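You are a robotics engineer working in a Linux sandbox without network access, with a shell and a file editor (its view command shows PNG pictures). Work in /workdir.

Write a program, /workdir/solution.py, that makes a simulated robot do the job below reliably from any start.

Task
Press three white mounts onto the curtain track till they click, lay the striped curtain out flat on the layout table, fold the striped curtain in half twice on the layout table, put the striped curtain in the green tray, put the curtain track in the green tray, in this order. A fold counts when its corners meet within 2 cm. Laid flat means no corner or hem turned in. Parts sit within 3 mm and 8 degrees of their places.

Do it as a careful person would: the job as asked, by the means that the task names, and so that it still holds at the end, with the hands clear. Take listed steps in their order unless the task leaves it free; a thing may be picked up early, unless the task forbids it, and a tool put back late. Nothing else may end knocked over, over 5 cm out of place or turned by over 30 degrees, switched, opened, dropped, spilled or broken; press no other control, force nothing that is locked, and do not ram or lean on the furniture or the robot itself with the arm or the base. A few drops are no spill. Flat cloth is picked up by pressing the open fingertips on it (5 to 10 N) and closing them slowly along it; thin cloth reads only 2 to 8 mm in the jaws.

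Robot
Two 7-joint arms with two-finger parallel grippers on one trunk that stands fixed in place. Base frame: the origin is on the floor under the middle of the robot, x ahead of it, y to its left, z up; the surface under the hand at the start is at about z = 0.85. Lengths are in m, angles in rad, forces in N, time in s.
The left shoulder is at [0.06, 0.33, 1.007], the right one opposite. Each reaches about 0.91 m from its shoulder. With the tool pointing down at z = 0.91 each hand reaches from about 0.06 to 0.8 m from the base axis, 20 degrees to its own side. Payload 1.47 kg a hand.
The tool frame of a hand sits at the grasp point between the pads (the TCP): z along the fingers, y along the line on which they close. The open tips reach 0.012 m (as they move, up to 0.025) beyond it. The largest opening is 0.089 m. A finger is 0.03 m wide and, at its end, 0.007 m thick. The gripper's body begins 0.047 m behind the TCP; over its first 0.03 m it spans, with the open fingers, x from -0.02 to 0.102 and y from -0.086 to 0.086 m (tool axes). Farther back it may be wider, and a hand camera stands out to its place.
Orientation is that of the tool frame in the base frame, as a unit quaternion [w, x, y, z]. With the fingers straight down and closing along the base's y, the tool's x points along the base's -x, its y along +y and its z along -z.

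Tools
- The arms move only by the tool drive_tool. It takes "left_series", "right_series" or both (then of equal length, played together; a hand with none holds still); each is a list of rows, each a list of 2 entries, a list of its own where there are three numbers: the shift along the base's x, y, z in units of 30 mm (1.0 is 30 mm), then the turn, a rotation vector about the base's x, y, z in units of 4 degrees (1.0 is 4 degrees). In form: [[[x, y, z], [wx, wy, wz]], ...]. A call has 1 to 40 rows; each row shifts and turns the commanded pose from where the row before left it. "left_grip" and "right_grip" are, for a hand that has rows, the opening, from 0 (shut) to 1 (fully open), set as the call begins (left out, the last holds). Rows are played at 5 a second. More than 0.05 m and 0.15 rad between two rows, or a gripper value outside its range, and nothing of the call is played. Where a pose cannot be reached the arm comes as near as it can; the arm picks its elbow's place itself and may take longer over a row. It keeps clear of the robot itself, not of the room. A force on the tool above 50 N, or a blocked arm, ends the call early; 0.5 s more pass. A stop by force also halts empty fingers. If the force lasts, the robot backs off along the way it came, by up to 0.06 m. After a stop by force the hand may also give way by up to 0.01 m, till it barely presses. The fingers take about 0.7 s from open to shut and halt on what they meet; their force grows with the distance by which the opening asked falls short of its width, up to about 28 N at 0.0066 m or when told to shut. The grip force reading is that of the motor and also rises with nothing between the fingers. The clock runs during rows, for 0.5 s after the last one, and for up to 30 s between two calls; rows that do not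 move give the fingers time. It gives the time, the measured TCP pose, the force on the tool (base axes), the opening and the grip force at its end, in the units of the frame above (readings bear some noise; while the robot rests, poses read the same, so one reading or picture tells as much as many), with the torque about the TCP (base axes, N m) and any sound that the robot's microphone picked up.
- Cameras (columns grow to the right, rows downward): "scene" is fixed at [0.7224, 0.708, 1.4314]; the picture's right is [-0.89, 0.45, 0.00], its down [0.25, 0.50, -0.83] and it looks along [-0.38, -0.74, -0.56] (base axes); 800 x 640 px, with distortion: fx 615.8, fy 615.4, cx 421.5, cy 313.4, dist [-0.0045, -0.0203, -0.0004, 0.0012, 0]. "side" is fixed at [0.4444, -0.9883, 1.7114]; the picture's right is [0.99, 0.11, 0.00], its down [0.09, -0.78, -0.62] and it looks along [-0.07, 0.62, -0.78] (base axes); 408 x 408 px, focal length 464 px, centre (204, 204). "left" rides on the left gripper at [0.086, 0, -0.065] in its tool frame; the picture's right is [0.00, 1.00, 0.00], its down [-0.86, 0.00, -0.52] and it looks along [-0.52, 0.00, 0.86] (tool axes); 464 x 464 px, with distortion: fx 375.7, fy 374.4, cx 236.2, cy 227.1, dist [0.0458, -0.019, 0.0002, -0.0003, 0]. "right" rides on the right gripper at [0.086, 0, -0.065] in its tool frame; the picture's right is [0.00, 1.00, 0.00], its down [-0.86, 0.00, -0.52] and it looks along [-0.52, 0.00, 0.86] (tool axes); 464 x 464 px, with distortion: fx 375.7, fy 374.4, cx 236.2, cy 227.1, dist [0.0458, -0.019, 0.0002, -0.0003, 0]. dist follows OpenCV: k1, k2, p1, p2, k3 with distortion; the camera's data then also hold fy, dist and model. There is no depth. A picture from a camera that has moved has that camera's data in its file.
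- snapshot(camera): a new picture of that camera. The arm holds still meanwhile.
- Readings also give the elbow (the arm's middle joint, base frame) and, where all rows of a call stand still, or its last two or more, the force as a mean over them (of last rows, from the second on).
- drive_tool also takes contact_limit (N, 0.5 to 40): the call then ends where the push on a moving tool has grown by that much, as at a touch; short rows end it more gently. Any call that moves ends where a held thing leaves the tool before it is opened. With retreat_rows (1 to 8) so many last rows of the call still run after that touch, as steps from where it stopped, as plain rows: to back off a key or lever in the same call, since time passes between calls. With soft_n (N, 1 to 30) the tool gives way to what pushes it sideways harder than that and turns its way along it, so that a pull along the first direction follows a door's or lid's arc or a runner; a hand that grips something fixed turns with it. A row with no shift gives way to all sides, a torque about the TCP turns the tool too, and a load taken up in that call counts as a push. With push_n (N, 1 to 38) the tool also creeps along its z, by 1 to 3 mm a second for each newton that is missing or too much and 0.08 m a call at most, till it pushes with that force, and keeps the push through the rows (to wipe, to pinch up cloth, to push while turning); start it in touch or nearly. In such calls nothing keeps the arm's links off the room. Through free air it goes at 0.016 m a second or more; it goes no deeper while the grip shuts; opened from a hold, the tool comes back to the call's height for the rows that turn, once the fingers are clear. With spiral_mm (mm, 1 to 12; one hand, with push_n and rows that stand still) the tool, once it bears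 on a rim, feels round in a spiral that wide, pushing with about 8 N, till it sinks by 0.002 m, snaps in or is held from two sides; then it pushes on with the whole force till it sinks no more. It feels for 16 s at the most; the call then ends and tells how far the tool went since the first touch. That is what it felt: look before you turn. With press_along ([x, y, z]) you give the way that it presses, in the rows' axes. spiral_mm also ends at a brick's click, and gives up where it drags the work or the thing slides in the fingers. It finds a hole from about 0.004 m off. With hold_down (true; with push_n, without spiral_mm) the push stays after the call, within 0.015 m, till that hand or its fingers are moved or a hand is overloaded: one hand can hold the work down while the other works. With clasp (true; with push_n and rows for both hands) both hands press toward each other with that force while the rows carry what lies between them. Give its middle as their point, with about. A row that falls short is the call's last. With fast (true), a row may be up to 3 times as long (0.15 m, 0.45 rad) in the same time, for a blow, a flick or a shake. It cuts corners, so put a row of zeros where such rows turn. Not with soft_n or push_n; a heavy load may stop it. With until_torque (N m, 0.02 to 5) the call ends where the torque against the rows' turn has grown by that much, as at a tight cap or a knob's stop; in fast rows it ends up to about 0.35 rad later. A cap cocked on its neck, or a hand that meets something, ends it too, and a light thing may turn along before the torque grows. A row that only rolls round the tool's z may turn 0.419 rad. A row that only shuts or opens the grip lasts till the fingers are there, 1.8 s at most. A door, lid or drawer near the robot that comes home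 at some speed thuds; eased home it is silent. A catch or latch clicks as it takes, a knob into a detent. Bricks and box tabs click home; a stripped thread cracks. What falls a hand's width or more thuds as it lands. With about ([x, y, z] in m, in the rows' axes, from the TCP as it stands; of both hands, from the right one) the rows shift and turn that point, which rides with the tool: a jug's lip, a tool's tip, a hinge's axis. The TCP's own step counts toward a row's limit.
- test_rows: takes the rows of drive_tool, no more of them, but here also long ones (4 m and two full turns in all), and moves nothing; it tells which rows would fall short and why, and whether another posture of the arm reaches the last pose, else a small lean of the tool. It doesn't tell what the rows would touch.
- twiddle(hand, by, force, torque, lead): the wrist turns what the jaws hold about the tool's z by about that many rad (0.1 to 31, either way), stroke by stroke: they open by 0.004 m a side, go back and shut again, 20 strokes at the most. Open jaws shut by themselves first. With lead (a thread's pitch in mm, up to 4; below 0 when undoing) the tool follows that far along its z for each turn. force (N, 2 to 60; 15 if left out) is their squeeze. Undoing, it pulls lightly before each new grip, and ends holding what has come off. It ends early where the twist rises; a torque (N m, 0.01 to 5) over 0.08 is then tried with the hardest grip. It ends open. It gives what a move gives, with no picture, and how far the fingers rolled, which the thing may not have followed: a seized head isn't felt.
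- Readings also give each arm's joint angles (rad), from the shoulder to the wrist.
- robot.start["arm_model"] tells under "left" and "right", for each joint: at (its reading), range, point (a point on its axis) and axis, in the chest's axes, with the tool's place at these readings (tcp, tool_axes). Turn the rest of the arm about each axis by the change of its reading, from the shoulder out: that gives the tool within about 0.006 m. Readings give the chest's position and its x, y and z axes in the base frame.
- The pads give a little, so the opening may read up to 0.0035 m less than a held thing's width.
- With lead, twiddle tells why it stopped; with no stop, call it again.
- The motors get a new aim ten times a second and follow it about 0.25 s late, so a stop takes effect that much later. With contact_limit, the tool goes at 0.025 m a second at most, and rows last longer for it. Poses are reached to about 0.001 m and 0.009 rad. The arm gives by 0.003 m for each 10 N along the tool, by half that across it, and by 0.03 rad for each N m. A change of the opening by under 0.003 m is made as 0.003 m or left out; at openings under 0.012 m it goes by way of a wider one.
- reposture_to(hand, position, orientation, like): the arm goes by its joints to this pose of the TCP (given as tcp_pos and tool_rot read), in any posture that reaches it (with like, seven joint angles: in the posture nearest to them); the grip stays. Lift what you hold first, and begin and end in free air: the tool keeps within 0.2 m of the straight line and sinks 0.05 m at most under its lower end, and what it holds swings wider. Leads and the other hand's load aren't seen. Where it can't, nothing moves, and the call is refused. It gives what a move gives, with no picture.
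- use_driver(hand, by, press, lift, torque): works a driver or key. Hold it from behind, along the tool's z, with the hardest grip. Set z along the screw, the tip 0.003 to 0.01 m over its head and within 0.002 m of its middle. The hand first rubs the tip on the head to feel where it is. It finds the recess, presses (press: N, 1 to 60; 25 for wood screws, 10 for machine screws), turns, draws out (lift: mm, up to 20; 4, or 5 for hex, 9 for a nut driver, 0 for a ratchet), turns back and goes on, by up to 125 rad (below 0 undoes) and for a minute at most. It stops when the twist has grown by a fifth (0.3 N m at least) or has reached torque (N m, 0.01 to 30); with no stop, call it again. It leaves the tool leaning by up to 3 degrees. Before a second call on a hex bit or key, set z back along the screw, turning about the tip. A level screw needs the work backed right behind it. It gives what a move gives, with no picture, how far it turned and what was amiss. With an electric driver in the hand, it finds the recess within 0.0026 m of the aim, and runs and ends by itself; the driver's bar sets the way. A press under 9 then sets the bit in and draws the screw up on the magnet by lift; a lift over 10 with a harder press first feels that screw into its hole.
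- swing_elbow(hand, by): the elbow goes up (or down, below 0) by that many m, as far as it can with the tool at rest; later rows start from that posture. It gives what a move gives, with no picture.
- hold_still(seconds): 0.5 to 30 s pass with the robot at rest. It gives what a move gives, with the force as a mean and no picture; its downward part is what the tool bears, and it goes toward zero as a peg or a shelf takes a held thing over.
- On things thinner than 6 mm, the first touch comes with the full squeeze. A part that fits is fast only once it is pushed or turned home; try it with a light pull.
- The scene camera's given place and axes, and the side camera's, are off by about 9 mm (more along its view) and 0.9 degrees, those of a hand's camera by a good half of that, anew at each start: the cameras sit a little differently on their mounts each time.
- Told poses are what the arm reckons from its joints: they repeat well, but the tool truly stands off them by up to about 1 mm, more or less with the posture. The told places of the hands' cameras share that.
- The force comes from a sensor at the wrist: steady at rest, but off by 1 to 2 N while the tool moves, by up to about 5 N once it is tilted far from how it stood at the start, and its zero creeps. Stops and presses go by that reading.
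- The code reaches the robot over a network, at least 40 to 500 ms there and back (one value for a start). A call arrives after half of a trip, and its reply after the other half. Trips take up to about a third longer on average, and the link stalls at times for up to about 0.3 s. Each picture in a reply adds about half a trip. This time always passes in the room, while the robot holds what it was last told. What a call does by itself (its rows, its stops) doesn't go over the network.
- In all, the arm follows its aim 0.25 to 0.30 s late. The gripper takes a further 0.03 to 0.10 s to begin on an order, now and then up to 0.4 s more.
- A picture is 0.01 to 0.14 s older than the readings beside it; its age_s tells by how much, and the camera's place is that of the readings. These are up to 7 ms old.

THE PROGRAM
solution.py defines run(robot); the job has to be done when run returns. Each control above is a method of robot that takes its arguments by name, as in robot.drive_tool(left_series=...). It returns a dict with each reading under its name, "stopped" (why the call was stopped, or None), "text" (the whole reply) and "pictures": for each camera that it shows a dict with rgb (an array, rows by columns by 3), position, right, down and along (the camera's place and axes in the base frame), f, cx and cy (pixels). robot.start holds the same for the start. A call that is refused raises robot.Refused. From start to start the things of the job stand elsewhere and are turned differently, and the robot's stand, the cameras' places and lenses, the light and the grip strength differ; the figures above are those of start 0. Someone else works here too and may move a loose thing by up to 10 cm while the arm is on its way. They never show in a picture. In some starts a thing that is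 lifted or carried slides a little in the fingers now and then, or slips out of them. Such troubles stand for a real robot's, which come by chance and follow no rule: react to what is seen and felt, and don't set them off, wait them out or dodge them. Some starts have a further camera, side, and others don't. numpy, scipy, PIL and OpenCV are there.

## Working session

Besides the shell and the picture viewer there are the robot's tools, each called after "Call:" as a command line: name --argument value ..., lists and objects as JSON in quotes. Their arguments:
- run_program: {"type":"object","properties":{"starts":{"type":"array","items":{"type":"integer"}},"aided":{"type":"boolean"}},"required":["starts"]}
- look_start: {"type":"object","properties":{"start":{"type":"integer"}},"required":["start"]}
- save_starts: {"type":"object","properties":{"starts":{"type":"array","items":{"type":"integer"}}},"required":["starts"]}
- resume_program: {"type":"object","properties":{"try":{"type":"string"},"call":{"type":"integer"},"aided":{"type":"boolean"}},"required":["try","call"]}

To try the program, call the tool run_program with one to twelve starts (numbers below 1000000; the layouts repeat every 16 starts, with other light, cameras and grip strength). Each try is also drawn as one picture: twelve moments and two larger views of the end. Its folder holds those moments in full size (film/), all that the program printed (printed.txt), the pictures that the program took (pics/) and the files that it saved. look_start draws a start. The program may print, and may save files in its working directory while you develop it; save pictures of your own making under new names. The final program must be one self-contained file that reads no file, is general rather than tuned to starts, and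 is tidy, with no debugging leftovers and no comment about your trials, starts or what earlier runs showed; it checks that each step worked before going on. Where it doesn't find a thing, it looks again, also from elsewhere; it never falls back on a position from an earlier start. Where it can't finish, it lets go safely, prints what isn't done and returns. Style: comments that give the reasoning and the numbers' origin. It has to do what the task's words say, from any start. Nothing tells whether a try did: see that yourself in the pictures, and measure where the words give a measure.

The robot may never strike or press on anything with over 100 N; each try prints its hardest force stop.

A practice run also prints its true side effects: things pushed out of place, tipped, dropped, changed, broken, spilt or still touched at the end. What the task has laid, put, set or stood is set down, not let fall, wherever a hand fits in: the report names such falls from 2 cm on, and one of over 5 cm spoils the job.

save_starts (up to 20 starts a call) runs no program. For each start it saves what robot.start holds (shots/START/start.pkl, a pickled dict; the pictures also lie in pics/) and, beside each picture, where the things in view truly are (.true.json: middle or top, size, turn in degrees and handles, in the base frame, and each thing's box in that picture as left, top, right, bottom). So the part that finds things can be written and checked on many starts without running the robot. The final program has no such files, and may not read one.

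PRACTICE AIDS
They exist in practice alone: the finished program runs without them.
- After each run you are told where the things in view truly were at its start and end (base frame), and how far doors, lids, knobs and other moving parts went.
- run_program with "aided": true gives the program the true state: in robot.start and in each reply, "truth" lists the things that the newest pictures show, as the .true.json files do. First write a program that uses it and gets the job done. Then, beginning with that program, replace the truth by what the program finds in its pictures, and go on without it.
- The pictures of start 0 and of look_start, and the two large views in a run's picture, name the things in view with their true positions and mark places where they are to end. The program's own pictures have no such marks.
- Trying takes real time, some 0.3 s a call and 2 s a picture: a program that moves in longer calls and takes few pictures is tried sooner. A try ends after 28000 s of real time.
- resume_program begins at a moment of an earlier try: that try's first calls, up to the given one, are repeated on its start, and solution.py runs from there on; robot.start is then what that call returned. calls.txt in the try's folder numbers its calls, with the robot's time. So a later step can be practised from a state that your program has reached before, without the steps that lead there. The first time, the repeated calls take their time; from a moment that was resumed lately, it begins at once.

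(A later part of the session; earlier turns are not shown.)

```bash
cd /workdir; cat prog/20* prog/30*
```

```text
# ---------------------------------------------------------------------------------- pictures

class Picture:
    """A hand camera's picture, with its geometry and its colours relative to the table's wood.

    Colour is kept as log(R/G) and log(G/B): these hardly change in shadow, and taking off the
    wood's own values removes the camera's colour cast.
    """

    def __init__(self, data, tool, opening, error=np.zeros(6)):
        self.told = np.array(data['position'], float), np.array(
            [data['right'], data['down'], data['along']], float).T
        self.lens = np.array([[data['f'], 0, data['cx']],
                              [0, data.get('fy', data['f']), data['cy']], [0, 0, 1]], float)
        self.dist = np.array(data.get('dist', [0] * 5), float)
        self.tool, self.opening = tool, opening
        self.correct(error)
        rgb = cv2.GaussianBlur(np.asarray(data['rgb'], np.float32), (0, 0), 0.7) + 4
        self.light = np.log(rgb.mean(2))
        red, yellow = np.log(rgb[..., 0] / rgb[..., 1]), np.log(rgb[..., 1] / rgb[..., 2])
        # Wood reads about (0.22, 0.35) and fills most of any view; home in on its own value.
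        wood = np.array([0.22, 0.35])
        for spread in (0.2, 0.12, 0.08):
            near = (abs(red - wood[0]) < spread) & (abs(yellow - wood[1]) < 1.4 * spread)
            if near.any():
                wood = np.median(red[near]), np.median(yellow[near])
        self.red, self.yellow = red - np.float32(wood[0]), yellow - np.float32(wood[1])
        self.light -= np.median(self.light[near] if near.any() else self.light)

    def correct(self, error):
        """Apply the camera's mounting error: a shift and a turn in its own axes."""
        position, axes = self.told
        self.position = position + axes @ error[:3]
        self.axes = axes @ Rotation.from_rotvec(error[3:]).as_matrix()

    def pixel(self, points):
        q = (np.asarray(points, float) - self.position) @ self.axes
        depth = np.maximum(q[..., 2], 1e-3)
        x, y = q[..., 0] / depth, q[..., 1] / depth
        k1, k2, p1, p2, k3 = self.dist
        r2 = np.minimum(x * x + y * y, 1.5)     # the lens model only holds inside the picture
        gain = 1 + r2 * (k1 + r2 * (k2 + r2 * k3))
        u = x * gain + 2 * p1 * x * y + p2 * (r2 + 2 * x * x)
        v = y * gain + p1 * (r2 + 2 * y * y) + 2 * p2 * x * y
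        return np.stack([u, v], -1) * np.diag(self.lens)[:2] + self.lens[:2, 2]

    def point(self, pixels, z):
        """Where the rays of these pixels (n by 2) meet the level z."""
        flat = cv2.undistortPoints(np.asarray(pixels, float)[:, None], self.lens, self.dist)[:, 0]
        rays = at_height(flat, 1.0) @ self.axes.T
        return (self.position + rays * (z - self.position[2]) / rays[:, 2:])[:, :2]

    def clear(self):
        """1 where the view is not hidden by the hand's own fingers and their links."""
        mask = np.ones(self.light.shape, np.uint8)
        half, tip = self.opening / 2, TIP + 0.001 - 1.64 * self.opening ** 2
        for side in (-1, 1):
            hull = [[x, side * y, z] for x in (-0.016, 0.016) for y, z in (
                (half - 0.001, tip), (half + 0.009, tip), (half - 0.001, -0.05),
                (half + 0.018, tip - 0.03), (half + 0.045, -0.05))]
            outline = self.pixel(self.tool.p + np.array(hull) @ self.tool.axes().T)
            cv2.fillConvexPoly(mask, cv2.convexHull(outline.round().astype(np.int32)), 0)
        return mask


class Plan:
    """Pictures redrawn from straight above on the level z, in a grid that is turned by `turn`
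    about `origin`. Each cell comes from the picture that sees it most steeply."""

    def __init__(self, pictures, z, cell, origin, half_size, turn=0.0):
        self.cell, self.origin = cell, np.asarray(origin, float)[:2]
        self.frame = np.array([unit(turn), normal(unit(turn))])
        self.middle = np.round(np.broadcast_to(half_size, 2) / cell).astype(int)
        shape = tuple(2 * self.middle + 1)
        self.xy = self.place(np.stack(np.indices(shape), -1))
        self.light, self.red, self.yellow = np.zeros((3,) + shape, np.float32)
        best = np.full(shape, np.inf)
        for picture in pictures:
            uv = picture.pixel(at_height(self.xy, z)).astype(np.float32)
            warp = lambda image: cv2.remap(image, uv[..., 0], uv[..., 1], cv2.INTER_LINEAR)
            off = norm(self.xy - picture.position[:2])
            use = (warp(picture.clear().astype(np.float32)) > 0.99) & (off < best)
            best[use] = off[use]
            for name in ('light', 'red', 'yellow'):
                getattr(self, name)[use] = warp(getattr(picture, name))[use]
        self.seen = np.isfinite(best)
        # White, grey and black read about (-0.17, -0.27): `pale` is 1 there and 0 on wood.
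        self.pale = -(self.red + self.yellow) / 0.44
        self.wood = self.seen & (abs(self.red) < 0.11) & (abs(self.pale) < 0.55) \
            & (self.light > -1.1)
        self.grey = np.clip((self.pale - 0.3) / 0.4, 0, 1) * self.seen \
            * (self.pale < 2) * (self.red > -0.42) * (self.red < 0.05)

    def place(self, index):
        return self.origin + (np.asarray(index) - self.middle) * self.cell @ self.frame

    def index(self, xy):
        return (np.asarray(xy)[..., :2] - self.origin) @ self.frame.T / self.cell + self.middle

    def sample(self, image, xy):
        index = self.index(xy).astype(np.float32)
        rows = index.reshape(-1, index.shape[-2] if index.ndim > 1 else 1, 2)
        values = cv2.remap(image.astype(np.float32), rows[..., 1], rows[..., 0], cv2.INTER_LINEAR)
        return values.reshape(index.shape[:-1])

    def morph(self, mask, operation, diameter):
        size = int(round(diameter / self.cell)) | 1
        disc = cv2.getStructuringElement(cv2.MORPH_ELLIPSE, (size, size))
        return cv2.morphologyEx(mask.astype(np.uint8), operation, disc) > 0

    def opened(self, mask, diameter):
        return self.morph(mask, cv2.MORPH_OPEN, diameter)

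    def closed(self, mask, diameter):
        return self.morph(mask, cv2.MORPH_CLOSE, diameter)

    def distance(self, mask):
        """Distance from each cell to the mask, in m."""
        return cv2.distanceTransform((~mask).astype(np.uint8), cv2.DIST_L2, 5) * self.cell

    def blurred(self, image, sigma):
        return cv2.GaussianBlur(image.astype(np.float32), (0, 0), sigma / self.cell)


def peak(scores):
    """The index of the highest score, to a fraction of a cell, and that score."""
    top = np.unravel_index(scores.argmax(), scores.shape)
    index = np.array(top, float)
    for axis, i in enumerate(top):
        if 0 < i < scores.shape[axis] - 1:
            low, mid, high = (scores[top[:axis] + (i + k,) + top[axis + 1:]] for k in (-1, 0, 1))
            index[axis] += 0.5 * (low - high) / min(low - 2 * mid + high, -1e-9)
    return index, scores[top]


def largest(mask):
    count, labels, stats, _ = cv2.connectedComponentsWithStats(mask.astype(np.uint8))
    return labels == 1 + np.argmax(stats[1:, cv2.CC_STAT_AREA]) if count > 1 else mask


def match_grain(pictures, search):
    """Spots of the table's grain seen in two pictures: (i, j, pixels in i, pixels in j)."""
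    half, plans = 16, []       # patches of 33 mm hold a knot or two
    for picture in pictures:
        plan = Plan([picture], TABLE, 0.001, (0.52, 0.05), (0.33, 0.5))
        grain = plan.blurred(plan.light, 0.001) - plan.blurred(plan.light, 0.004)
        flat = plan.distance(plan.opened(~plan.wood, 0.005)) > 0.022
        plans.append((grain, flat))
    reach, matches = half + search, []
    inner = np.zeros_like(flat)
    inner[reach:-reach, reach:-reach] = True
    for i, (grain, flat) in enumerate(plans):
        for j, (other, other_flat) in enumerate(plans[:i]):
            spots = cv2.goodFeaturesToTrack(grain, 40, 0.01, 15, blockSize=7,
                                            mask=(flat & other_flat & inner).astype(np.uint8))
            pairs = []
            for col, row in [] if spots is None else spots[:, 0].astype(int):
                cut = lambda image, n: image[row - n:row + n + 1, col - n:col + n + 1]
                shift, score = peak(cv2.matchTemplate(cut(other, reach), cut(grain, half),
                                                      cv2.TM_CCOEFF_NORMED))
                if score > 0.7 and abs(shift - search).max() < search:
                    pairs.append([[row, col], [row, col] + shift - search])
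            if len(pairs) > 2:
                spots = at_height(plan.place(pairs), TABLE)
                matches.append((i, j, pictures[i].pixel(spots[:, 0]),
                                pictures[j].pixel(spots[:, 1])))
    return matches


def camera_errors(shots):
    """Mounting errors of the hand cameras that make all (hand, picture) agree about the table."""
    pictures = [picture for _, picture in shots]
    spread = np.tile([0.005] * 3 + [0.009] * 3, 2)      # as the robot's data give it

    def misfit(errors):
        for hand, picture in shots:
            picture.correct(errors.reshape(2, 6)[HANDS.index(hand)])
        gaps = [(pictures[i].point(a, TABLE) - pictures[j].point(b, TABLE)).ravel() / 0.0005
                for i, j, a, b in matches]
        return np.concatenate(gaps + [errors / spread])

    errors = np.zeros(12)
    for search in (28, 5):                              # mm: first wide, then fine
        matches = match_grain(pictures, search)
        for loss in ('soft_l1', 'cauchy'):
            errors = least_squares(misfit, errors, loss=loss, x_scale=spread).x
        misfit(errors)
    return dict(zip(HANDS, errors.reshape(2, 6)))


# ---------------------------------------------------------------------------------- finding parts

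def ring(centre, radius, count=16):
    angles = np.arange(count) * 2 * PI / count
    return centre + radius * np.stack([np.cos(angles), np.sin(angles)], -1)


def dark_dots(plan, least):
    """Centres of the small dark spots on a grey or white ground, the darkest first."""
    dots = plan.blurred(plan.light, 0.005) - plan.blurred(plan.light, 0.0015)
    dots[plan.blurred(plan.grey, 0.005) < 0.65] = 0
    tops = np.argwhere((dots > least) & (dots == cv2.dilate(dots, np.ones((7, 7))))
                       & (plan.distance(~plan.seen) > 0.004))
    found = []
    for row, col in sorted(tops, key=lambda top: -dots[tuple(top)]):
        if row > 0 and col > 0:
            found.append(plan.place(peak(dots[row - 1:row + 2, col - 1:col + 2])[0]
                                    + (row - 1, col - 1)))
    return found


def find_mounts(pictures, near, span, floor=TABLE):
    """Mounts that stand upright on `floor`: an evenly white disc with a dark dot in its middle.

    The dashes on the curtains' tape are oblong and paler (0.5 under their ground at most, the
    dots 0.6 and more), and the paint spots on the table have no dot. A quarter of the disc may
    be hidden, as under the edge of the curtain.
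    """
    plan = Plan(pictures, floor + MOUNT_HEIGHT, 0.001, near, span)
    found = []
    for dot in dark_dots(plan, 0.1):
        face = np.median(plan.sample(plan.light, ring(dot, 0.006)))
        depth = face - plan.sample(plan.light, dot)
        rim = ring(dot, 0.01)
        even = (plan.sample(plan.grey, rim) > 0.6) & (abs(plan.sample(plan.light, rim) - face) < 0.15)
        oblong = np.ptp(plan.sample(plan.light, ring(dot, 0.003))) > 0.35 * depth
        if depth > 0.5 and not oblong and even.mean() > 0.65:
            found.append(dot)
    return found


def has_mount(pictures, stud):
    """Whether a mount sits on this stud: its dot is 0.65 and more darker than all that is round
    it, a bare stud 0.5 at most. Of several views the steepest counts."""
    plan = Plan(pictures, TRACK_TOP + MOUNT_HEIGHT, 0.001, stud, 0.02)
    dots = plan.blurred(plan.light, 0.004) - plan.blurred(plan.light, 0.001)
    dot = plan.place(peak(dots * (norm(plan.xy - stud) < 0.005))[0])
    depth = np.percentile(plan.sample(plan.light, ring(dot, 0.006)), 20) - plan.sample(plan.light, dot)
    return depth > 0.55 and plan.sample(plan.grey, ring(dot, 0.01)).mean() > 0.75


@dataclass
class Track:
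    centre: np.ndarray
    angle: float

    def along(self, distance):
        return self.centre + np.multiply.outer(distance, unit(self.angle))

    def stud(self, number):
        """Studs are numbered -1, 0 and 1."""
        return self.along(number * STUD_PITCH)

    def distance(self, xy):
        """How far points are from the track's middle line."""
        along = np.clip((xy - self.centre) @ unit(self.angle), -TRACK_LENGTH / 2, TRACK_LENGTH / 2)
        return norm(xy - self.along(along))

    def outline(self):
        return self.along(np.linspace(-0.5, 0.5, 27) * TRACK_LENGTH)


def find_track(pictures, near, span):
    """The track: a grey bar with bare wood along both sides, which the curtains' tape lacks."""
    plan = Plan(pictures, TRACK_TOP, 0.003, near, span)
    offsets = (np.stack(np.indices((105, 105)), -1) - 52) * plan.cell
    best = (0, None)
    for angle in np.arange(0, PI, PI / 60):
        inside = abs(offsets @ unit(angle)) < 0.47 * TRACK_LENGTH
        across = offsets @ normal(unit(angle))
        mean = lambda image, kernel: cv2.filter2D(image.astype(np.float32), -1, kernel / kernel.sum(),
                                                  borderType=cv2.BORDER_CONSTANT)
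        sides = [mean(plan.wood, inside & (abs(across - v) < 0.003)) for v in (-0.02, 0.02)]
        index, score = peak(mean(plan.grey, inside & (abs(across) < 0.005))
                            + 0.4 * np.minimum(*sides))
        if score > best[0]:
            best = score, Track(plan.place(index), angle)
    return refine_track(pictures, best[1], 0.05) if best[0] > 0.8 else None


def refine_track(pictures, guess, slack):
    """Fit the track's long edges and the inner edges of its black end caps, starting from a
    guess that may be `slack` off lengthwise. None if it is not there; one end in view is enough."""
    track = fit_track_edges(pictures, guess, 0.45 * TRACK_LENGTH)
    if track is None:
        return None
    plan = Plan(pictures, TRACK_TOP, 0.0005, track.centre, (0.18 + slack, 0.005), track.angle)
    seen = plan.seen.all(1)
    light = np.where(seen, plan.light.mean(1), np.nan)
    spots = plan.middle[0] + np.arange(-slack, slack, plan.cell) / plan.cell
    read = lambda u: np.interp(spots + u / plan.cell, np.arange(len(light)), light)
    cap = TRACK_LENGTH / 2 - 0.006          # the caps are 6 mm long
    step = sum(np.nan_to_num(read(end * (cap - 0.002)) - read(end * (cap + 0.002)))
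               * np.nan_to_num(read(end * (cap + 0.003)) < -0.35) for end in (-1, 1))
    index, contrast = peak(step)
    return Track(track.along(index[0] * plan.cell - slack), track.angle) if contrast > 0.3 else None


def fit_track_edges(pictures, guess, half_length):
    """Shift and turn a stretch of track across its length so that its top face fits."""
    plan = Plan(pictures, TRACK_TOP, 0.0005, guess.centre, (half_length, 0.03), guess.angle)
    grey, light = plan.blurred(plan.grey, 0.0005), plan.blurred(plan.light, 0.0005)
    cells = lambda v: int(round(v / plan.cell))
    read = lambda image, v: np.roll(image, -cells(v), 1)
    edge, fit = TRACK_WIDTH / 2, 0
    for side in (-1, 1):
        inner, outer = side * (edge - 0.001), side * (edge + 0.001)
        # The side face that shows in slanted views may be grey too, but it is darker.
        fit = fit + (read(grey, inner) - read(grey, outer) + 0.5 * read(grey, side * 0.005)
                     + 0.5 * np.minimum(abs(read(light, inner) - read(light, outer)), 0.6)) \
            * read(plan.distance(~plan.seen) > 0.002, outer)
    rows = np.flatnonzero(plan.seen[:, plan.middle[1]])[::4]
    if len(rows) < 20:
        return None
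    u = (rows - rows.mean()) * plan.cell
    shifts, slopes = np.arange(-0.012, 0.012, plan.cell), np.arange(-0.1, 0.1, 0.002)
    cols = plan.middle[1] + (shifts[:, None, None] + slopes[:, None] * u) / plan.cell
    scores = fit[rows, np.clip(cols.round().astype(int), 0, fit.shape[1] - 1)].mean(-1)
    (shift, slope), score = peak(scores)
    if score < 1.2:
        return None
    slope = slopes[0] + slope * 0.002
    shift = shifts[0] + shift * plan.cell + slope * (plan.middle[0] - rows.mean()) * plan.cell
    return Track(guess.centre + shift * normal(unit(guess.angle)), guess.angle + slope)


def find_stud(picture, track, number):
    """A bare stud, from close by. Its top is the only thing on the middle line of the plain
    metal that has a sharp edge all the way round; shadows have a soft one on a side or two."""
    line = fit_track_edges([picture], Track(track.stud(number), track.angle), 0.03)
    if line is None:
        return None
    plan = Plan([picture], TRACK_TOP + STUD_HEIGHT, 0.00025, line.centre, (0.012, 0.006), line.angle)
    fine = plan.blurred(plan.light, 0.00015) - plan.blurred(plan.light, 0.0007)
    slopes = np.stack(np.gradient(fine, plan.cell), -1) @ plan.frame
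    edges = [np.max([abs(plan.sample(slopes @ way, plan.xy + radius * way))
                     for radius in np.linspace(0.0017, STUD_WIDTH / 2, 5)], 0) for way in ring(0, 1)]
    sharpness = plan.blurred(np.log(np.clip(edges, 10, 400)).mean(0), 0.0003)
    allowed = (line.distance(plan.xy) < 0.0016) & (norm(plan.xy - line.centre) < 0.008)
    index, score = peak(sharpness * allowed)
    return plan.place(index) if score > 4.3 else None       # studs score about 5, mounts 3.5


@dataclass(eq=False)
class Mount:
    """A loose mount: the middle of its head, and the way from its foot to its head."""
    head: np.ndarray
    axis: np.ndarray

    @staticmethod
    def resting(xy, tilt=0.0, direction=0.0):
        """Upright, on its side (tilt ON_SIDE, head toward `direction`) or on its head (PI)."""
        height = {0: MOUNT_HEIGHT - 0.004, ON_SIDE: 0.0136, PI: 0.004}[tilt]
        return Mount(at_height(xy, TABLE + height),
                     at_height(math.sin(tilt) * unit(direction), math.cos(tilt)))

    def upright(self):
        return self.axis[2] > 0.9

    def on_side(self):
        return abs(self.axis[2]) < 0.9

    def grasp(self, yaw, pitch, shift=0.0):
        """A pose round the head, with the fingertips' lowest corner just above the table. A
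        toppled mount is held by the very tips, to leave room for tilting them the other way."""
        room = self.head[2] - TABLE - (0.003 if self.upright() else 0.002) - FINGER / 2 * abs(math.sin(pitch))
        beyond = min(room / math.cos(pitch), 0.014 if self.upright() else 0.006)
        return pitched(self.head + at_height(shift * unit(yaw), 0), yaw, pitch, TIP - beyond)

    def discs(self):
        """The rims of the head (8 mm high) and of the neck, as points."""
        side = np.cross(self.axis, [0.6, 0.8, 0])
        rim = ring(0, 1) @ np.array([side, np.cross(self.axis, side)]) / norm(side)
        return [np.concatenate([self.head + along * self.axis + width / 2 * rim for along in ends])
                for width, ends in ((MOUNT_HEAD, (0.004, -0.004)), (MOUNT_NECK, (0, -0.018)))]


def inspect_mount(picture, near, misleading):
    """A score (1 at best) and the mount whose outline best fits the white near a spot.
    `misleading(ground, xy)` tells where other white things lie, by the points at which a line
    of sight meets the table and the level of the track."""
    plan = Plan([picture], TRACK_TOP, 0.0005, near, 0.045)
    eye = picture.position
    ground = eye[:2] + (plan.xy - eye[:2]) * (eye[2] - TABLE) / (eye[2] - TRACK_TOP)
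    white = ((2 * plan.grey - 1) * plan.seen).astype(np.float32)
    white[orange(plan) | ((white > 0) & misleading(ground, plan.xy))] = 0
    dots = dark_dots(Plan([picture], TABLE + MOUNT_HEIGHT, 0.001, near, 0.025), 0.25)
    fits = []
    for lie in [(0, 0), (PI, 0)] + [(ON_SIDE, angle) for angle in np.arange(36) * PI / 18]:
        shape = np.zeros(white.shape, np.uint8)
        for points in Mount.resting(near, *lie).discs():
            cells = plan.index(picture.point(picture.pixel(points), TRACK_TOP))[:, ::-1]
            cv2.fillConvexPoly(shape, cv2.convexHull(cells.round().astype(np.int32)), 1)
        kernel = 2.0 * shape - (plan.distance(shape > 0) < 0.004)
        scores = cv2.filter2D(white, -1, kernel / abs(kernel).sum(), borderType=cv2.BORDER_CONSTANT)
        index, score = peak(scores * (norm(plan.xy - near[:2]) < 0.02))
        fits.append((score, Mount.resting(plan.place(index), *lie)))
        if lie[0] == 0:     # a dot speaks for an upright mount, the more so where much is hidden
            fits += [(0.26 + 0.75 * plan.sample(scores, dot), Mount.resting(dot)) for dot in dots]
    return max(fits, key=lambda fit: fit[0])


def find_held_mount(picture, below_tcp, within):
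    """The dot of the mount in the jaws, in the tool's axes, taken to be that far under the TCP."""
    tool = picture.tool
    plan = Plan([picture], tool.p[2] - below_tcp, 0.0005, tool.p, 0.022)
    dots = plan.blurred(plan.light, 0.004) - plan.blurred(plan.light, 0.0012)
    dots[(plan.distance(~plan.seen) < 0.006) | (norm(plan.xy - tool.p[:2]) > within)] = 0
    index, contrast = peak(dots)
    return at_height(plan.place(index) - tool.p[:2], 0) @ tool.axes() if contrast > 0.15 else None


def green(plan):
    return plan.opened((plan.red < -0.45) & (plan.yellow > -0.1), 0.01)


@dataclass
class Tray:
    centre: np.ndarray
    angle: float        # of its long side, which points away from the robot

    def across(self, distance):
        """A point that far to the left of the middle."""
        return self.centre + distance * normal(unit(self.angle))

    def holds(self, points):
        local = (points - self.centre) @ np.array([unit(self.angle), normal(unit(self.angle))]).T
        return (abs(local) < np.array(TRAY_SIZE) / 2 - 0.006).all()


def find_tray(pictures, near):
    """The green tray, if it is wholly in view."""
    plan = Plan(pictures, TRAY_RIM, 0.002, near, 0.36)
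    cells = np.argwhere(largest(green(plan)))
    if len(cells) < 100:
        return None
    corners = plan.place(cv2.boxPoints(cv2.minAreaRect(cells.astype(np.float32))))
    long, short = sorted(np.diff(corners[:3], axis=0), key=norm, reverse=True)
    if abs(np.array([norm(long), norm(short)]) - TRAY_SIZE).max() > 0.025:
        return None
    return Tray(corners.mean(0), heading(long * np.sign(long[0])))
```

```bash
cd /workdir; cat prog/40* prog/50*
```

```text
# ---------------------------------------------------------------------------------- seeing the curtain

FOLDED_SIZE = ([0.407, 0.326], [0.33, 0.205], [0.207, 0.168])     # outlines after 0, 1 and 2 folds


def orange(plan):
    """Body and hem of the striped curtain. Glare takes the hem's (red, yellow) down to
    (0.2, -0.07); the red swatch reads (0.6, -0.17)."""
    return plan.opened((plan.red > 0.16) & (plan.yellow > 0.4 * plan.red - 0.22), 0.003)


def line_through(points):
    middle = points.mean(0)
    direction = np.linalg.svd(points - middle, full_matrices=False)[2][0]
    return middle, direction * np.sign(direction @ (points[-1] - points[0]) + 1e-12)


def crossing(a, b):
    """Where two lines (point, direction) meet."""
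    return a[0] + a[1] * ((b[0] - a[0]) @ normal(b[1])) / (a[1] @ normal(b[1]) + 1e-12)


@dataclass
class Corner:
    """A corner of the curtain, with the directions in which its two edges leave it."""
    xy: np.ndarray
    edges: list
    number: int             # of its point on the outline
    taped: bool
    clear: bool             # square, with hem or tape on both edges; else it may be turned in


class Cloth:
    """The striped curtain from above: orange with cream stripes, a white tape along one edge
    and a dark hem along the other three. An edge that shows neither is a fold."""

    def __init__(self, pictures, near, table):
        self.plan = plan = Plan(pictures, TABLE + 0.002, 0.001, near, (0.42, 0.5))
        # Closing by 20 mm bridges the cream stripes, by 45 mm the tape as well.
        core = largest(plan.closed(orange(plan), 0.02))
        self.found = core.sum() * plan.cell ** 2 > 0.004
        if not self.found:
            return
        close_by = plan.distance(core) < 0.035
        coloured = orange(plan) & close_by
        white = (plan.pale > 0.5) & (plan.grey > 0) & (plan.light > -0.6) & close_by \
            & (plan.closed(coloured, 0.045) | ~table.marked(plan.xy))
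        self.tape = plan.opened(plan.closed(white, 0.003), 0.014)   # too wide for a stripe
        # From body to hem the hue, (G - B) / (R - B), drops by 0.09 and the light by 0.3.
        red, blue = np.exp(plan.red + 0.17), np.exp(-plan.yellow - 0.27)
        self.shade = ((1 - blue) / np.maximum(red - blue, 1e-3) / 0.09 + plan.light / 0.3) / 2
        self.coloured = coloured
        # A 3 mm strip of the body shows outside the tape, whose corners the opening has rounded.
        fringe = (plan.distance(self.tape) < 0.006) & (white | (plan.red > 0.08))
        body = largest(plan.closed(core | coloured | self.tape | fringe, 0.016))
        # Tape that lies on paint leaves a notch.
        body |= plan.closed(body, 0.09) & (plan.distance((plan.pale > 0.5) & table.marked(plan.xy)) < 0.006)
        border = max(cv2.findContours(body.astype(np.uint8), cv2.RETR_EXTERNAL,
                                      cv2.CHAIN_APPROX_NONE)[0], key=len)
        self.body = cv2.fillPoly(np.zeros(body.shape, np.uint8), [border], 1) > 0
        self.tape &= self.body
        self.centre = plan.xy[self.body].mean(0)
        self.whole = plan.distance(~plan.seen)[self.body].min() > 0.003
        # The outline in steps of 1 mm, running anticlockwise.
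        points = plan.place(border[:, 0, ::-1])
        if cv2.contourArea(points.astype(np.float32), oriented=True) < 0:
            points = points[::-1]
        run = np.cumsum(norm(points - np.roll(points, 1, 0)))
        self.outline = np.stack([np.interp(np.arange(0, run[-1], 0.001), run, c) for c in points.T], -1)
        # Where the tape lies on paint, white on white, the outline is a guess.
        self.sure = plan.sample(plan.distance(plan.opened((plan.pale > 0.5) & table.marked(plan.xy) & ~self.body, 0.008)),
                                self.outline) > 0.006
        self.sure |= plan.sample(plan.distance(plan.opened(coloured, 0.008)), self.outline) < 0.003

    def stretch(self, start, first, last):
        """Outline points from `first` to `last` mm on from the point numbered `start`."""
        return self.outline[(start + np.linspace(first, last, abs(last - first) + 1).astype(int))
                            % len(self.outline)]

    def trim(self, start, way, inward):
        """'tape' or 'hem' if the outline shows that from this point on, else None. The hem is
        14 to 21 mm wide and the tape runs from 3 to 28 mm inside the edge."""
        def band(image, first, last, depths):
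            return self.plan.sample(image, self.stretch(start, first * way, last * way)
                                    + np.array(depths)[:, None, None] * inward)

        if band(self.tape, 10, 48, [0.013]).mean() > 0.7:
            return 'tape'
        hem, body = (32, 48, [0.005, 0.007, 0.009]), (32, 62, np.arange(0.025, 0.045, 0.002))
        plain = band(self.coloured, *body) > 0.9        # between the stripes
        if band(self.coloured, *hem).mean() > 0.7 and plain.mean() > 0.15 \
                and np.median(band(self.shade, *body)[plain]) - np.median(band(self.shade, *hem)) > 0.55:
            return 'hem'
        return None

    def corners(self):
        """The sharp bends of the outline that are, or may be, corners of the curtain."""
        ahead, behind = (np.roll(self.outline, n, 0) - self.outline for n in (-30, 30))
        angle = np.arctan2(ahead[:, 0] * behind[:, 1] - ahead[:, 1] * behind[:, 0],
                           (ahead * behind).sum(1)) % (2 * PI)
        sharpest = np.min([np.roll(angle, n) for n in range(-20, 21)], 0)
        to_tape = self.plan.distance(self.tape)
        for i in np.flatnonzero((angle == sharpest) & (angle < 2.3)):
            lines = [line_through(self.stretch(i, 5 * way, 36 * way)) for way in (1, -1)]
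            xy, edges = crossing(*lines), [line[1] for line in lines]
            trims = [self.trim(i, 1, normal(edges[0])), self.trim(i, -1, -normal(edges[1]))]
            clear = norm(xy - self.outline[i]) < 0.012 and abs(edges[0] @ edges[1]) < 0.45 \
                and None not in trims and 'hem' in trims
            if not clear:
                middle = heading(ahead[i]) + angle[i] / 2
                xy, edges = self.outline[i], [unit(middle - PI / 4), unit(middle + PI / 4)]
            yield Corner(xy, edges, i, self.plan.sample(to_tape, xy) < 0.03, clear)

    def edges(self):
        """Pairs of corners with a real edge between them, and how much that is in doubt."""
        for a, b in permutations(list(self.corners()), 2):
            gap, run = norm(b.xy - a.xy), (b.number - a.number) % len(self.outline)
            if 0.14 < gap and run < 1300 * gap + 20:
                trims = [self.trim(a.number + n, 1, normal(line_through(self.stretch(a.number + n, 20, 60))[1]))
                         for n in range(-20, run - 60, 20)]
                bent = 2 - (a.edges[0] - b.edges[1]) @ (b.xy - a.xy) / gap
                folded = trims.count(None) / len(trims)
                if bent < 1:
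                    yield a, b, bent + folded + (2 - a.clear - b.clear) * (1.5 if folded < 0.5 else 4)

    def tape_ends(self):
        """Points on the visible tape 15 mm from its two ends, the right one first."""
        points = self.plan.xy[self.tape]
        if len(points) < 200:
            return []
        middle, direction = line_through(points)
        along = (points - middle) @ direction * np.sign(direction[1] + 1e-9)
        ends = [points[abs(along - limit) < 0.03] for limit in (along.min(), along.max())]
        return [end[norm(end - np.median(end, axis=0)).argmin()] for end in ends]

    def quadrangle(self):
        """The corners, anticlockwise, of four straight sides fitted to the outline, and the
        outline's largest distance from those sides."""
        outline = self.outline[self.sure]
        box = cv2.boxPoints(cv2.minAreaRect(outline.astype(np.float32))).astype(float)
        box = box[np.argsort([heading(c - box.mean(0)) for c in box])]
        for _ in range(2):
            sides = [(a, (b - a) / norm(b - a)) for a, b in zip(box, np.roll(box, -1, 0))]
            off = np.array([abs((outline - a) @ normal(d)) for a, d in sides])
            own = [outline[off.argmin(0) == k] for k in range(4)]
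            if min(map(len, own)) < 20:
                return box, np.inf
            lines = [line_through(points) for points in own]
            box = np.array([crossing(lines[k - 1], lines[k]) for k in range(4)])
        return box, off.min(0).max()

    def flaw(self, folds=0):
        """How far, in m, the outline is from that of the curtain lying flat, folded that often.
        A corner that is turned in by 2 cm leaves the outline 1 cm inside the straight sides."""
        box, ragged = self.quadrangle()
        sides = norm(np.roll(box, -1, 0) - box)
        size = np.roll(FOLDED_SIZE[folds] * 2, int(sides[1] + sides[3] > sides[0] + sides[2]))
        skew = abs(norm(box[0] - box[2]) - norm(box[1] - box[3])) / 2
        return max(abs(sides - size).max(), skew, 1.5 * ragged) if self.whole else np.inf

    def between_stripes(self, xy, long):
        """The point nearest to xy, in the direction `long`, that is midway between two stripes."""
        along = np.arange(-1.5, 1.5, 0.02) * STRIPE_PITCH
        cream = self.plan.sample(self.plan.blurred(self.plan.pale, 0.003), xy + along[:, None] * long)
        return xy + np.angle(-cream @ np.exp(2j * PI * along / STRIPE_PITCH)) / (2 * PI) * STRIPE_PITCH * long

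    def spread(self):
        """The share of the curtain's area that its outline covers."""
        return self.body.sum() * self.plan.cell ** 2 / (CLOTH_LONG * CLOTH_SHORT)


class Table:
    """What lies on the table that is no part of the job, from a view of all of it."""

    def __init__(self, pictures):
        self.plan = plan = Plan(pictures, TABLE, 0.002, (0.5, 0), (0.42, 0.8))
        curtain = plan.distance(largest(plan.closed(orange(plan), 0.02)))
        other = plan.seen & ~plan.wood & (curtain > 0.035)
        # The paint spots are flat and at most 5 cm across, so they are in nobody's way.
        things = plan.opened(other & (plan.grey < 0.1), 0.012) | plan.opened(other, 0.06)
        self.marks = plan.distance(plan.seen & (plan.pale > 0.4) & (curtain > 0.035)) < 0.004
        self.clearance = plan.distance(things)
        self.to_curtain = curtain
        wood = plan.xy[plan.opened(plan.wood, 0.02) & (abs(plan.xy[..., 1]) < 0.3)]
        self.edge = np.percentile(wood[:, 0], 0.5)      # x of the table's near edge

    def marked(self, xy):
        return self.plan.sample(self.marks, xy) > 0.5

    def room(self, xy):
        """The least distance of these points from other things and from the table's edge."""
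        return min(self.plan.sample(self.clearance, xy).min(), np.min(xy[..., 0]) - self.edge)


# ---------------------------------------------------------------------------------- moving

PARK = {hand: Pose([0.33, 0.45 * SIDE[hand], 1.1], PI) for hand in HANDS}
CLEAR = 0.965       # TCP height at which the fingertips pass over the heaped curtain (7 cm high)


def overhead(xy, z):
    """The pose whose camera, set at 0.54 rad to the fingers, looks straight down on xy."""
    return Pose([xy[0] - 0.04, xy[1], z], PI, (0.54, 0))


def drawn_in(hand, pose):
    """The pose brought nearer the shoulder if it is at the end of the reach, where an arm stalls."""
    return pose.shifted(min(reach_room(hand, pose) - 0.04, 0) * unit(azimuth(hand, pose.p)))


class Arms:
    """The robot, moved by poses instead of rows, with calibrated pictures."""

    def __init__(self, robot):
        self.robot, self.readings = robot, robot.start
        self.errors = {hand: np.zeros(6) for hand in HANDS}
        self.clicks = 0         # mounts heard to snap on, less those heard to pop off

    def call(self, control, **arguments):
        """Work a control; returns why it was stopped, or None."""
        reply = getattr(self.robot, control)(**arguments)
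        for line in reply['text'].splitlines():
            if 'heard:' in line:
                self.clicks += line.count('snap') - line.count('pop')
        self.readings = {**self.readings, **reply}
        return reply['stopped']

    def pose(self, hand):
        p = self.readings[f'{hand}_tcp_pos']
        axes = Rotation.from_quat(np.roll(self.readings[f'{hand}_tool_rot'], -1)).as_matrix()
        slant = max(norm(axes[:2, 2]), 1e-9)
        lean = axes[:2, 2] / slant * math.atan2(slant, -axes[2, 2])
        yaw = -heading((Pose(p, 0, lean).axes().T @ axes)[:, 0])
        # The last joint tells in which turn the yaw lies.
        rough = azimuth(hand, p) + SIDE[hand] * (self.readings[f'{hand}_joint angles'][6] + PI)
        return Pose(p, rough + wrap(yaw - rough), lean)

    def width(self, hand):
        return self.readings[f'{hand}_grip_width']

    def force(self, hand):
        return np.array(self.readings[f'{hand}_contact_force'])

    def holds(self, hand, least, most):
        return least < self.width(hand) < most and self.readings[f'{hand}_grip_force'] > 12

    def look(self, hand):
        self.call('snapshot', camera=hand)
        return Picture(self.readings['pictures'][hand], self.pose(hand), self.width(hand),
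                       self.errors[hand])

    def move(self, paths, opening=None, step=0.04, turn=0.13, rest=0, **options):
        """Lead one or both hands through their poses, in rows of at most `step` and `turn`,
        and add `rest` rows that stand still. Returns why it was stopped, or None."""
        legs = {hand: [self.pose(hand)] + (path if isinstance(path, list) else [path])
                for hand, path in paths.items()}
        rows = {hand: [] for hand in paths}
        for stage in zip(*(zip(poses, poses[1:]) for poses in legs.values())):
            count = math.ceil(max(max(norm(b.p - a.p) / step, 1e-6,
                                      math.hypot(b.yaw - a.yaw, norm(b.lean - a.lean)) / turn)
                                  for a, b in stage))
            for hand, (a, b) in zip(legs, stage):
                poses = [a.toward(b, i / count) for i in range(count + 1)]
                for old, new in zip(poses, poses[1:]):
                    spin = Rotation.from_matrix(new.axes() @ old.axes().T).as_rotvec(degrees=True)
                    rows[hand].append([((new.p - old.p) / 0.03).tolist(), (spin / 4).tolist()])
        for hand in rows:
            rows[hand] += [[[0, 0, 0], [0, 0, 0]]] * rest
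            if opening is not None:
                options[f'{hand}_grip'] = opening / OPEN
        for first in range(0, len(rows[hand]), 40):
            series = {f'{hand}_series': rows[hand][first:first + 40] for hand in rows}
            stopped = self.call('drive_tool', **series, **options)
            if stopped:
                return stopped
        return None

    def stay(self, hands, opening=None, rest=1, **options):
        """Work the jaws or press without moving."""
        return self.move({hand: [] for hand in hands}, opening, rest=rest, **options)

    def arrived(self, goals, within):
        return all(norm(self.pose(hand).p - goal.p) < within
                   and abs(wrap(self.pose(hand).yaw - goal.yaw)) < 0.1 for hand, goal in goals.items())

    def settle(self, goals, within):
        """Move to the goals and take out what the arms fall short by."""
        for _ in range(3):
            if self.arrived(goals, within):
                break
            self.move(goals, rest=1)
        return self.arrived(goals, within)

    def rise(self, z=CLEAR):
        low = {hand: self.pose(hand).z(z) for hand in HANDS if self.pose(hand).p[2] < z - 0.005}
        if low:
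            self.move(low)

    def travel(self, goals, opening=OPEN):
        """Take empty hands up, across and down to their goals; a hand without one makes room."""
        ends = {hand: legal(hand, goals.get(hand, PARK[hand])) for hand in HANDS}
        self.rise()
        paths = {}
        for hand, end in ends.items():
            end = end.z(max(end.p[2], CLEAR))
            paths[hand] = [drawn_in(hand, self.pose(hand).toward(end, t)) for t in (0.2, 0.6)] + [end]
        self.move(paths, opening, step=0.07, turn=0.28, rest=1, fast=True)
        for hand in HANDS:
            self.unwind(hand, ends[hand])
        return self.settle({hand: ends[hand] for hand in goals}, 0.004)

    def unwind(self, hand, pose):
        """Bring the elbow back above the line from shoulder to wrist. Left to itself it drifts
        round the shoulder, till it hangs low over the table or the first joint is at its limit."""
        if abs(self.readings[f'{hand}_joint angles'][2]) < 1.1:
            return
        # On the way the tool may sink by 0.05 m.
        here, pose = self.pose(hand), pose.z(max(pose.p[2], CLEAR + 0.04))
        if here.p[2] < CLEAR + 0.035:
            self.move({hand: here.z(pose.p[2])})
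        turn = azimuth(hand, pose.p)
        try:
            self.call('reposture_to', hand=hand, position=pose.p.tolist(),
                      orientation=np.roll(Rotation.from_matrix(pose.axes()).as_quat(), 1).tolist(),
                      like=[-SIDE[hand] * turn, 0, 0, 1.8, 0, 1.2, SIDE[hand] * (pose.yaw - turn) - PI])
        except self.robot.Refused:
            self.call('swing_elbow', hand=hand, by=0.15)

    def withdraw(self):
        """Set down whatever a hand still holds, and take both hands out of the way."""
        for hand in HANDS:
            if self.holds(hand, 0.0007, OPEN):
                self.move({hand: self.pose(hand).z(TABLE + TIP)}, contact_limit=4)
                self.stay([hand], self.width(hand) + 0.02)
        self.travel({})

    def calibrate(self):
        """Look at the bare middle of the table from several sides and heights."""
        shots = [(hand, self.look(hand)) for hand in HANDS]
        for view in (lambda side: Pose([0.5, 0.16 * side, 0.99], 0.0),
                     lambda side: Pose([0.52, 0.16 * side, 0.99], PI),
                     lambda side: overhead((0.52, 0.2 * side), 1.25)):
            self.travel({hand: view(SIDE[hand]) for hand in HANDS})
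            shots += [(hand, self.look(hand)) for hand in HANDS]
        self.errors = camera_errors(shots)

    def survey(self, attempt=0):
        """Three pictures that cover the table; each attempt takes them from other places."""
        x, y = [(0.5, 0.0), (0.58, 0.06), (0.44, -0.06)][attempt % 3]
        left, middle, right = (overhead((x, y + aside), 1.26) for aside in (0.32, 0, -0.32))
        self.travel({'left': left, 'right': middle})
        pictures = [self.look(hand) for hand in HANDS]
        self.travel({'left': left, 'right': right})
        return pictures + [self.look('right')]
```

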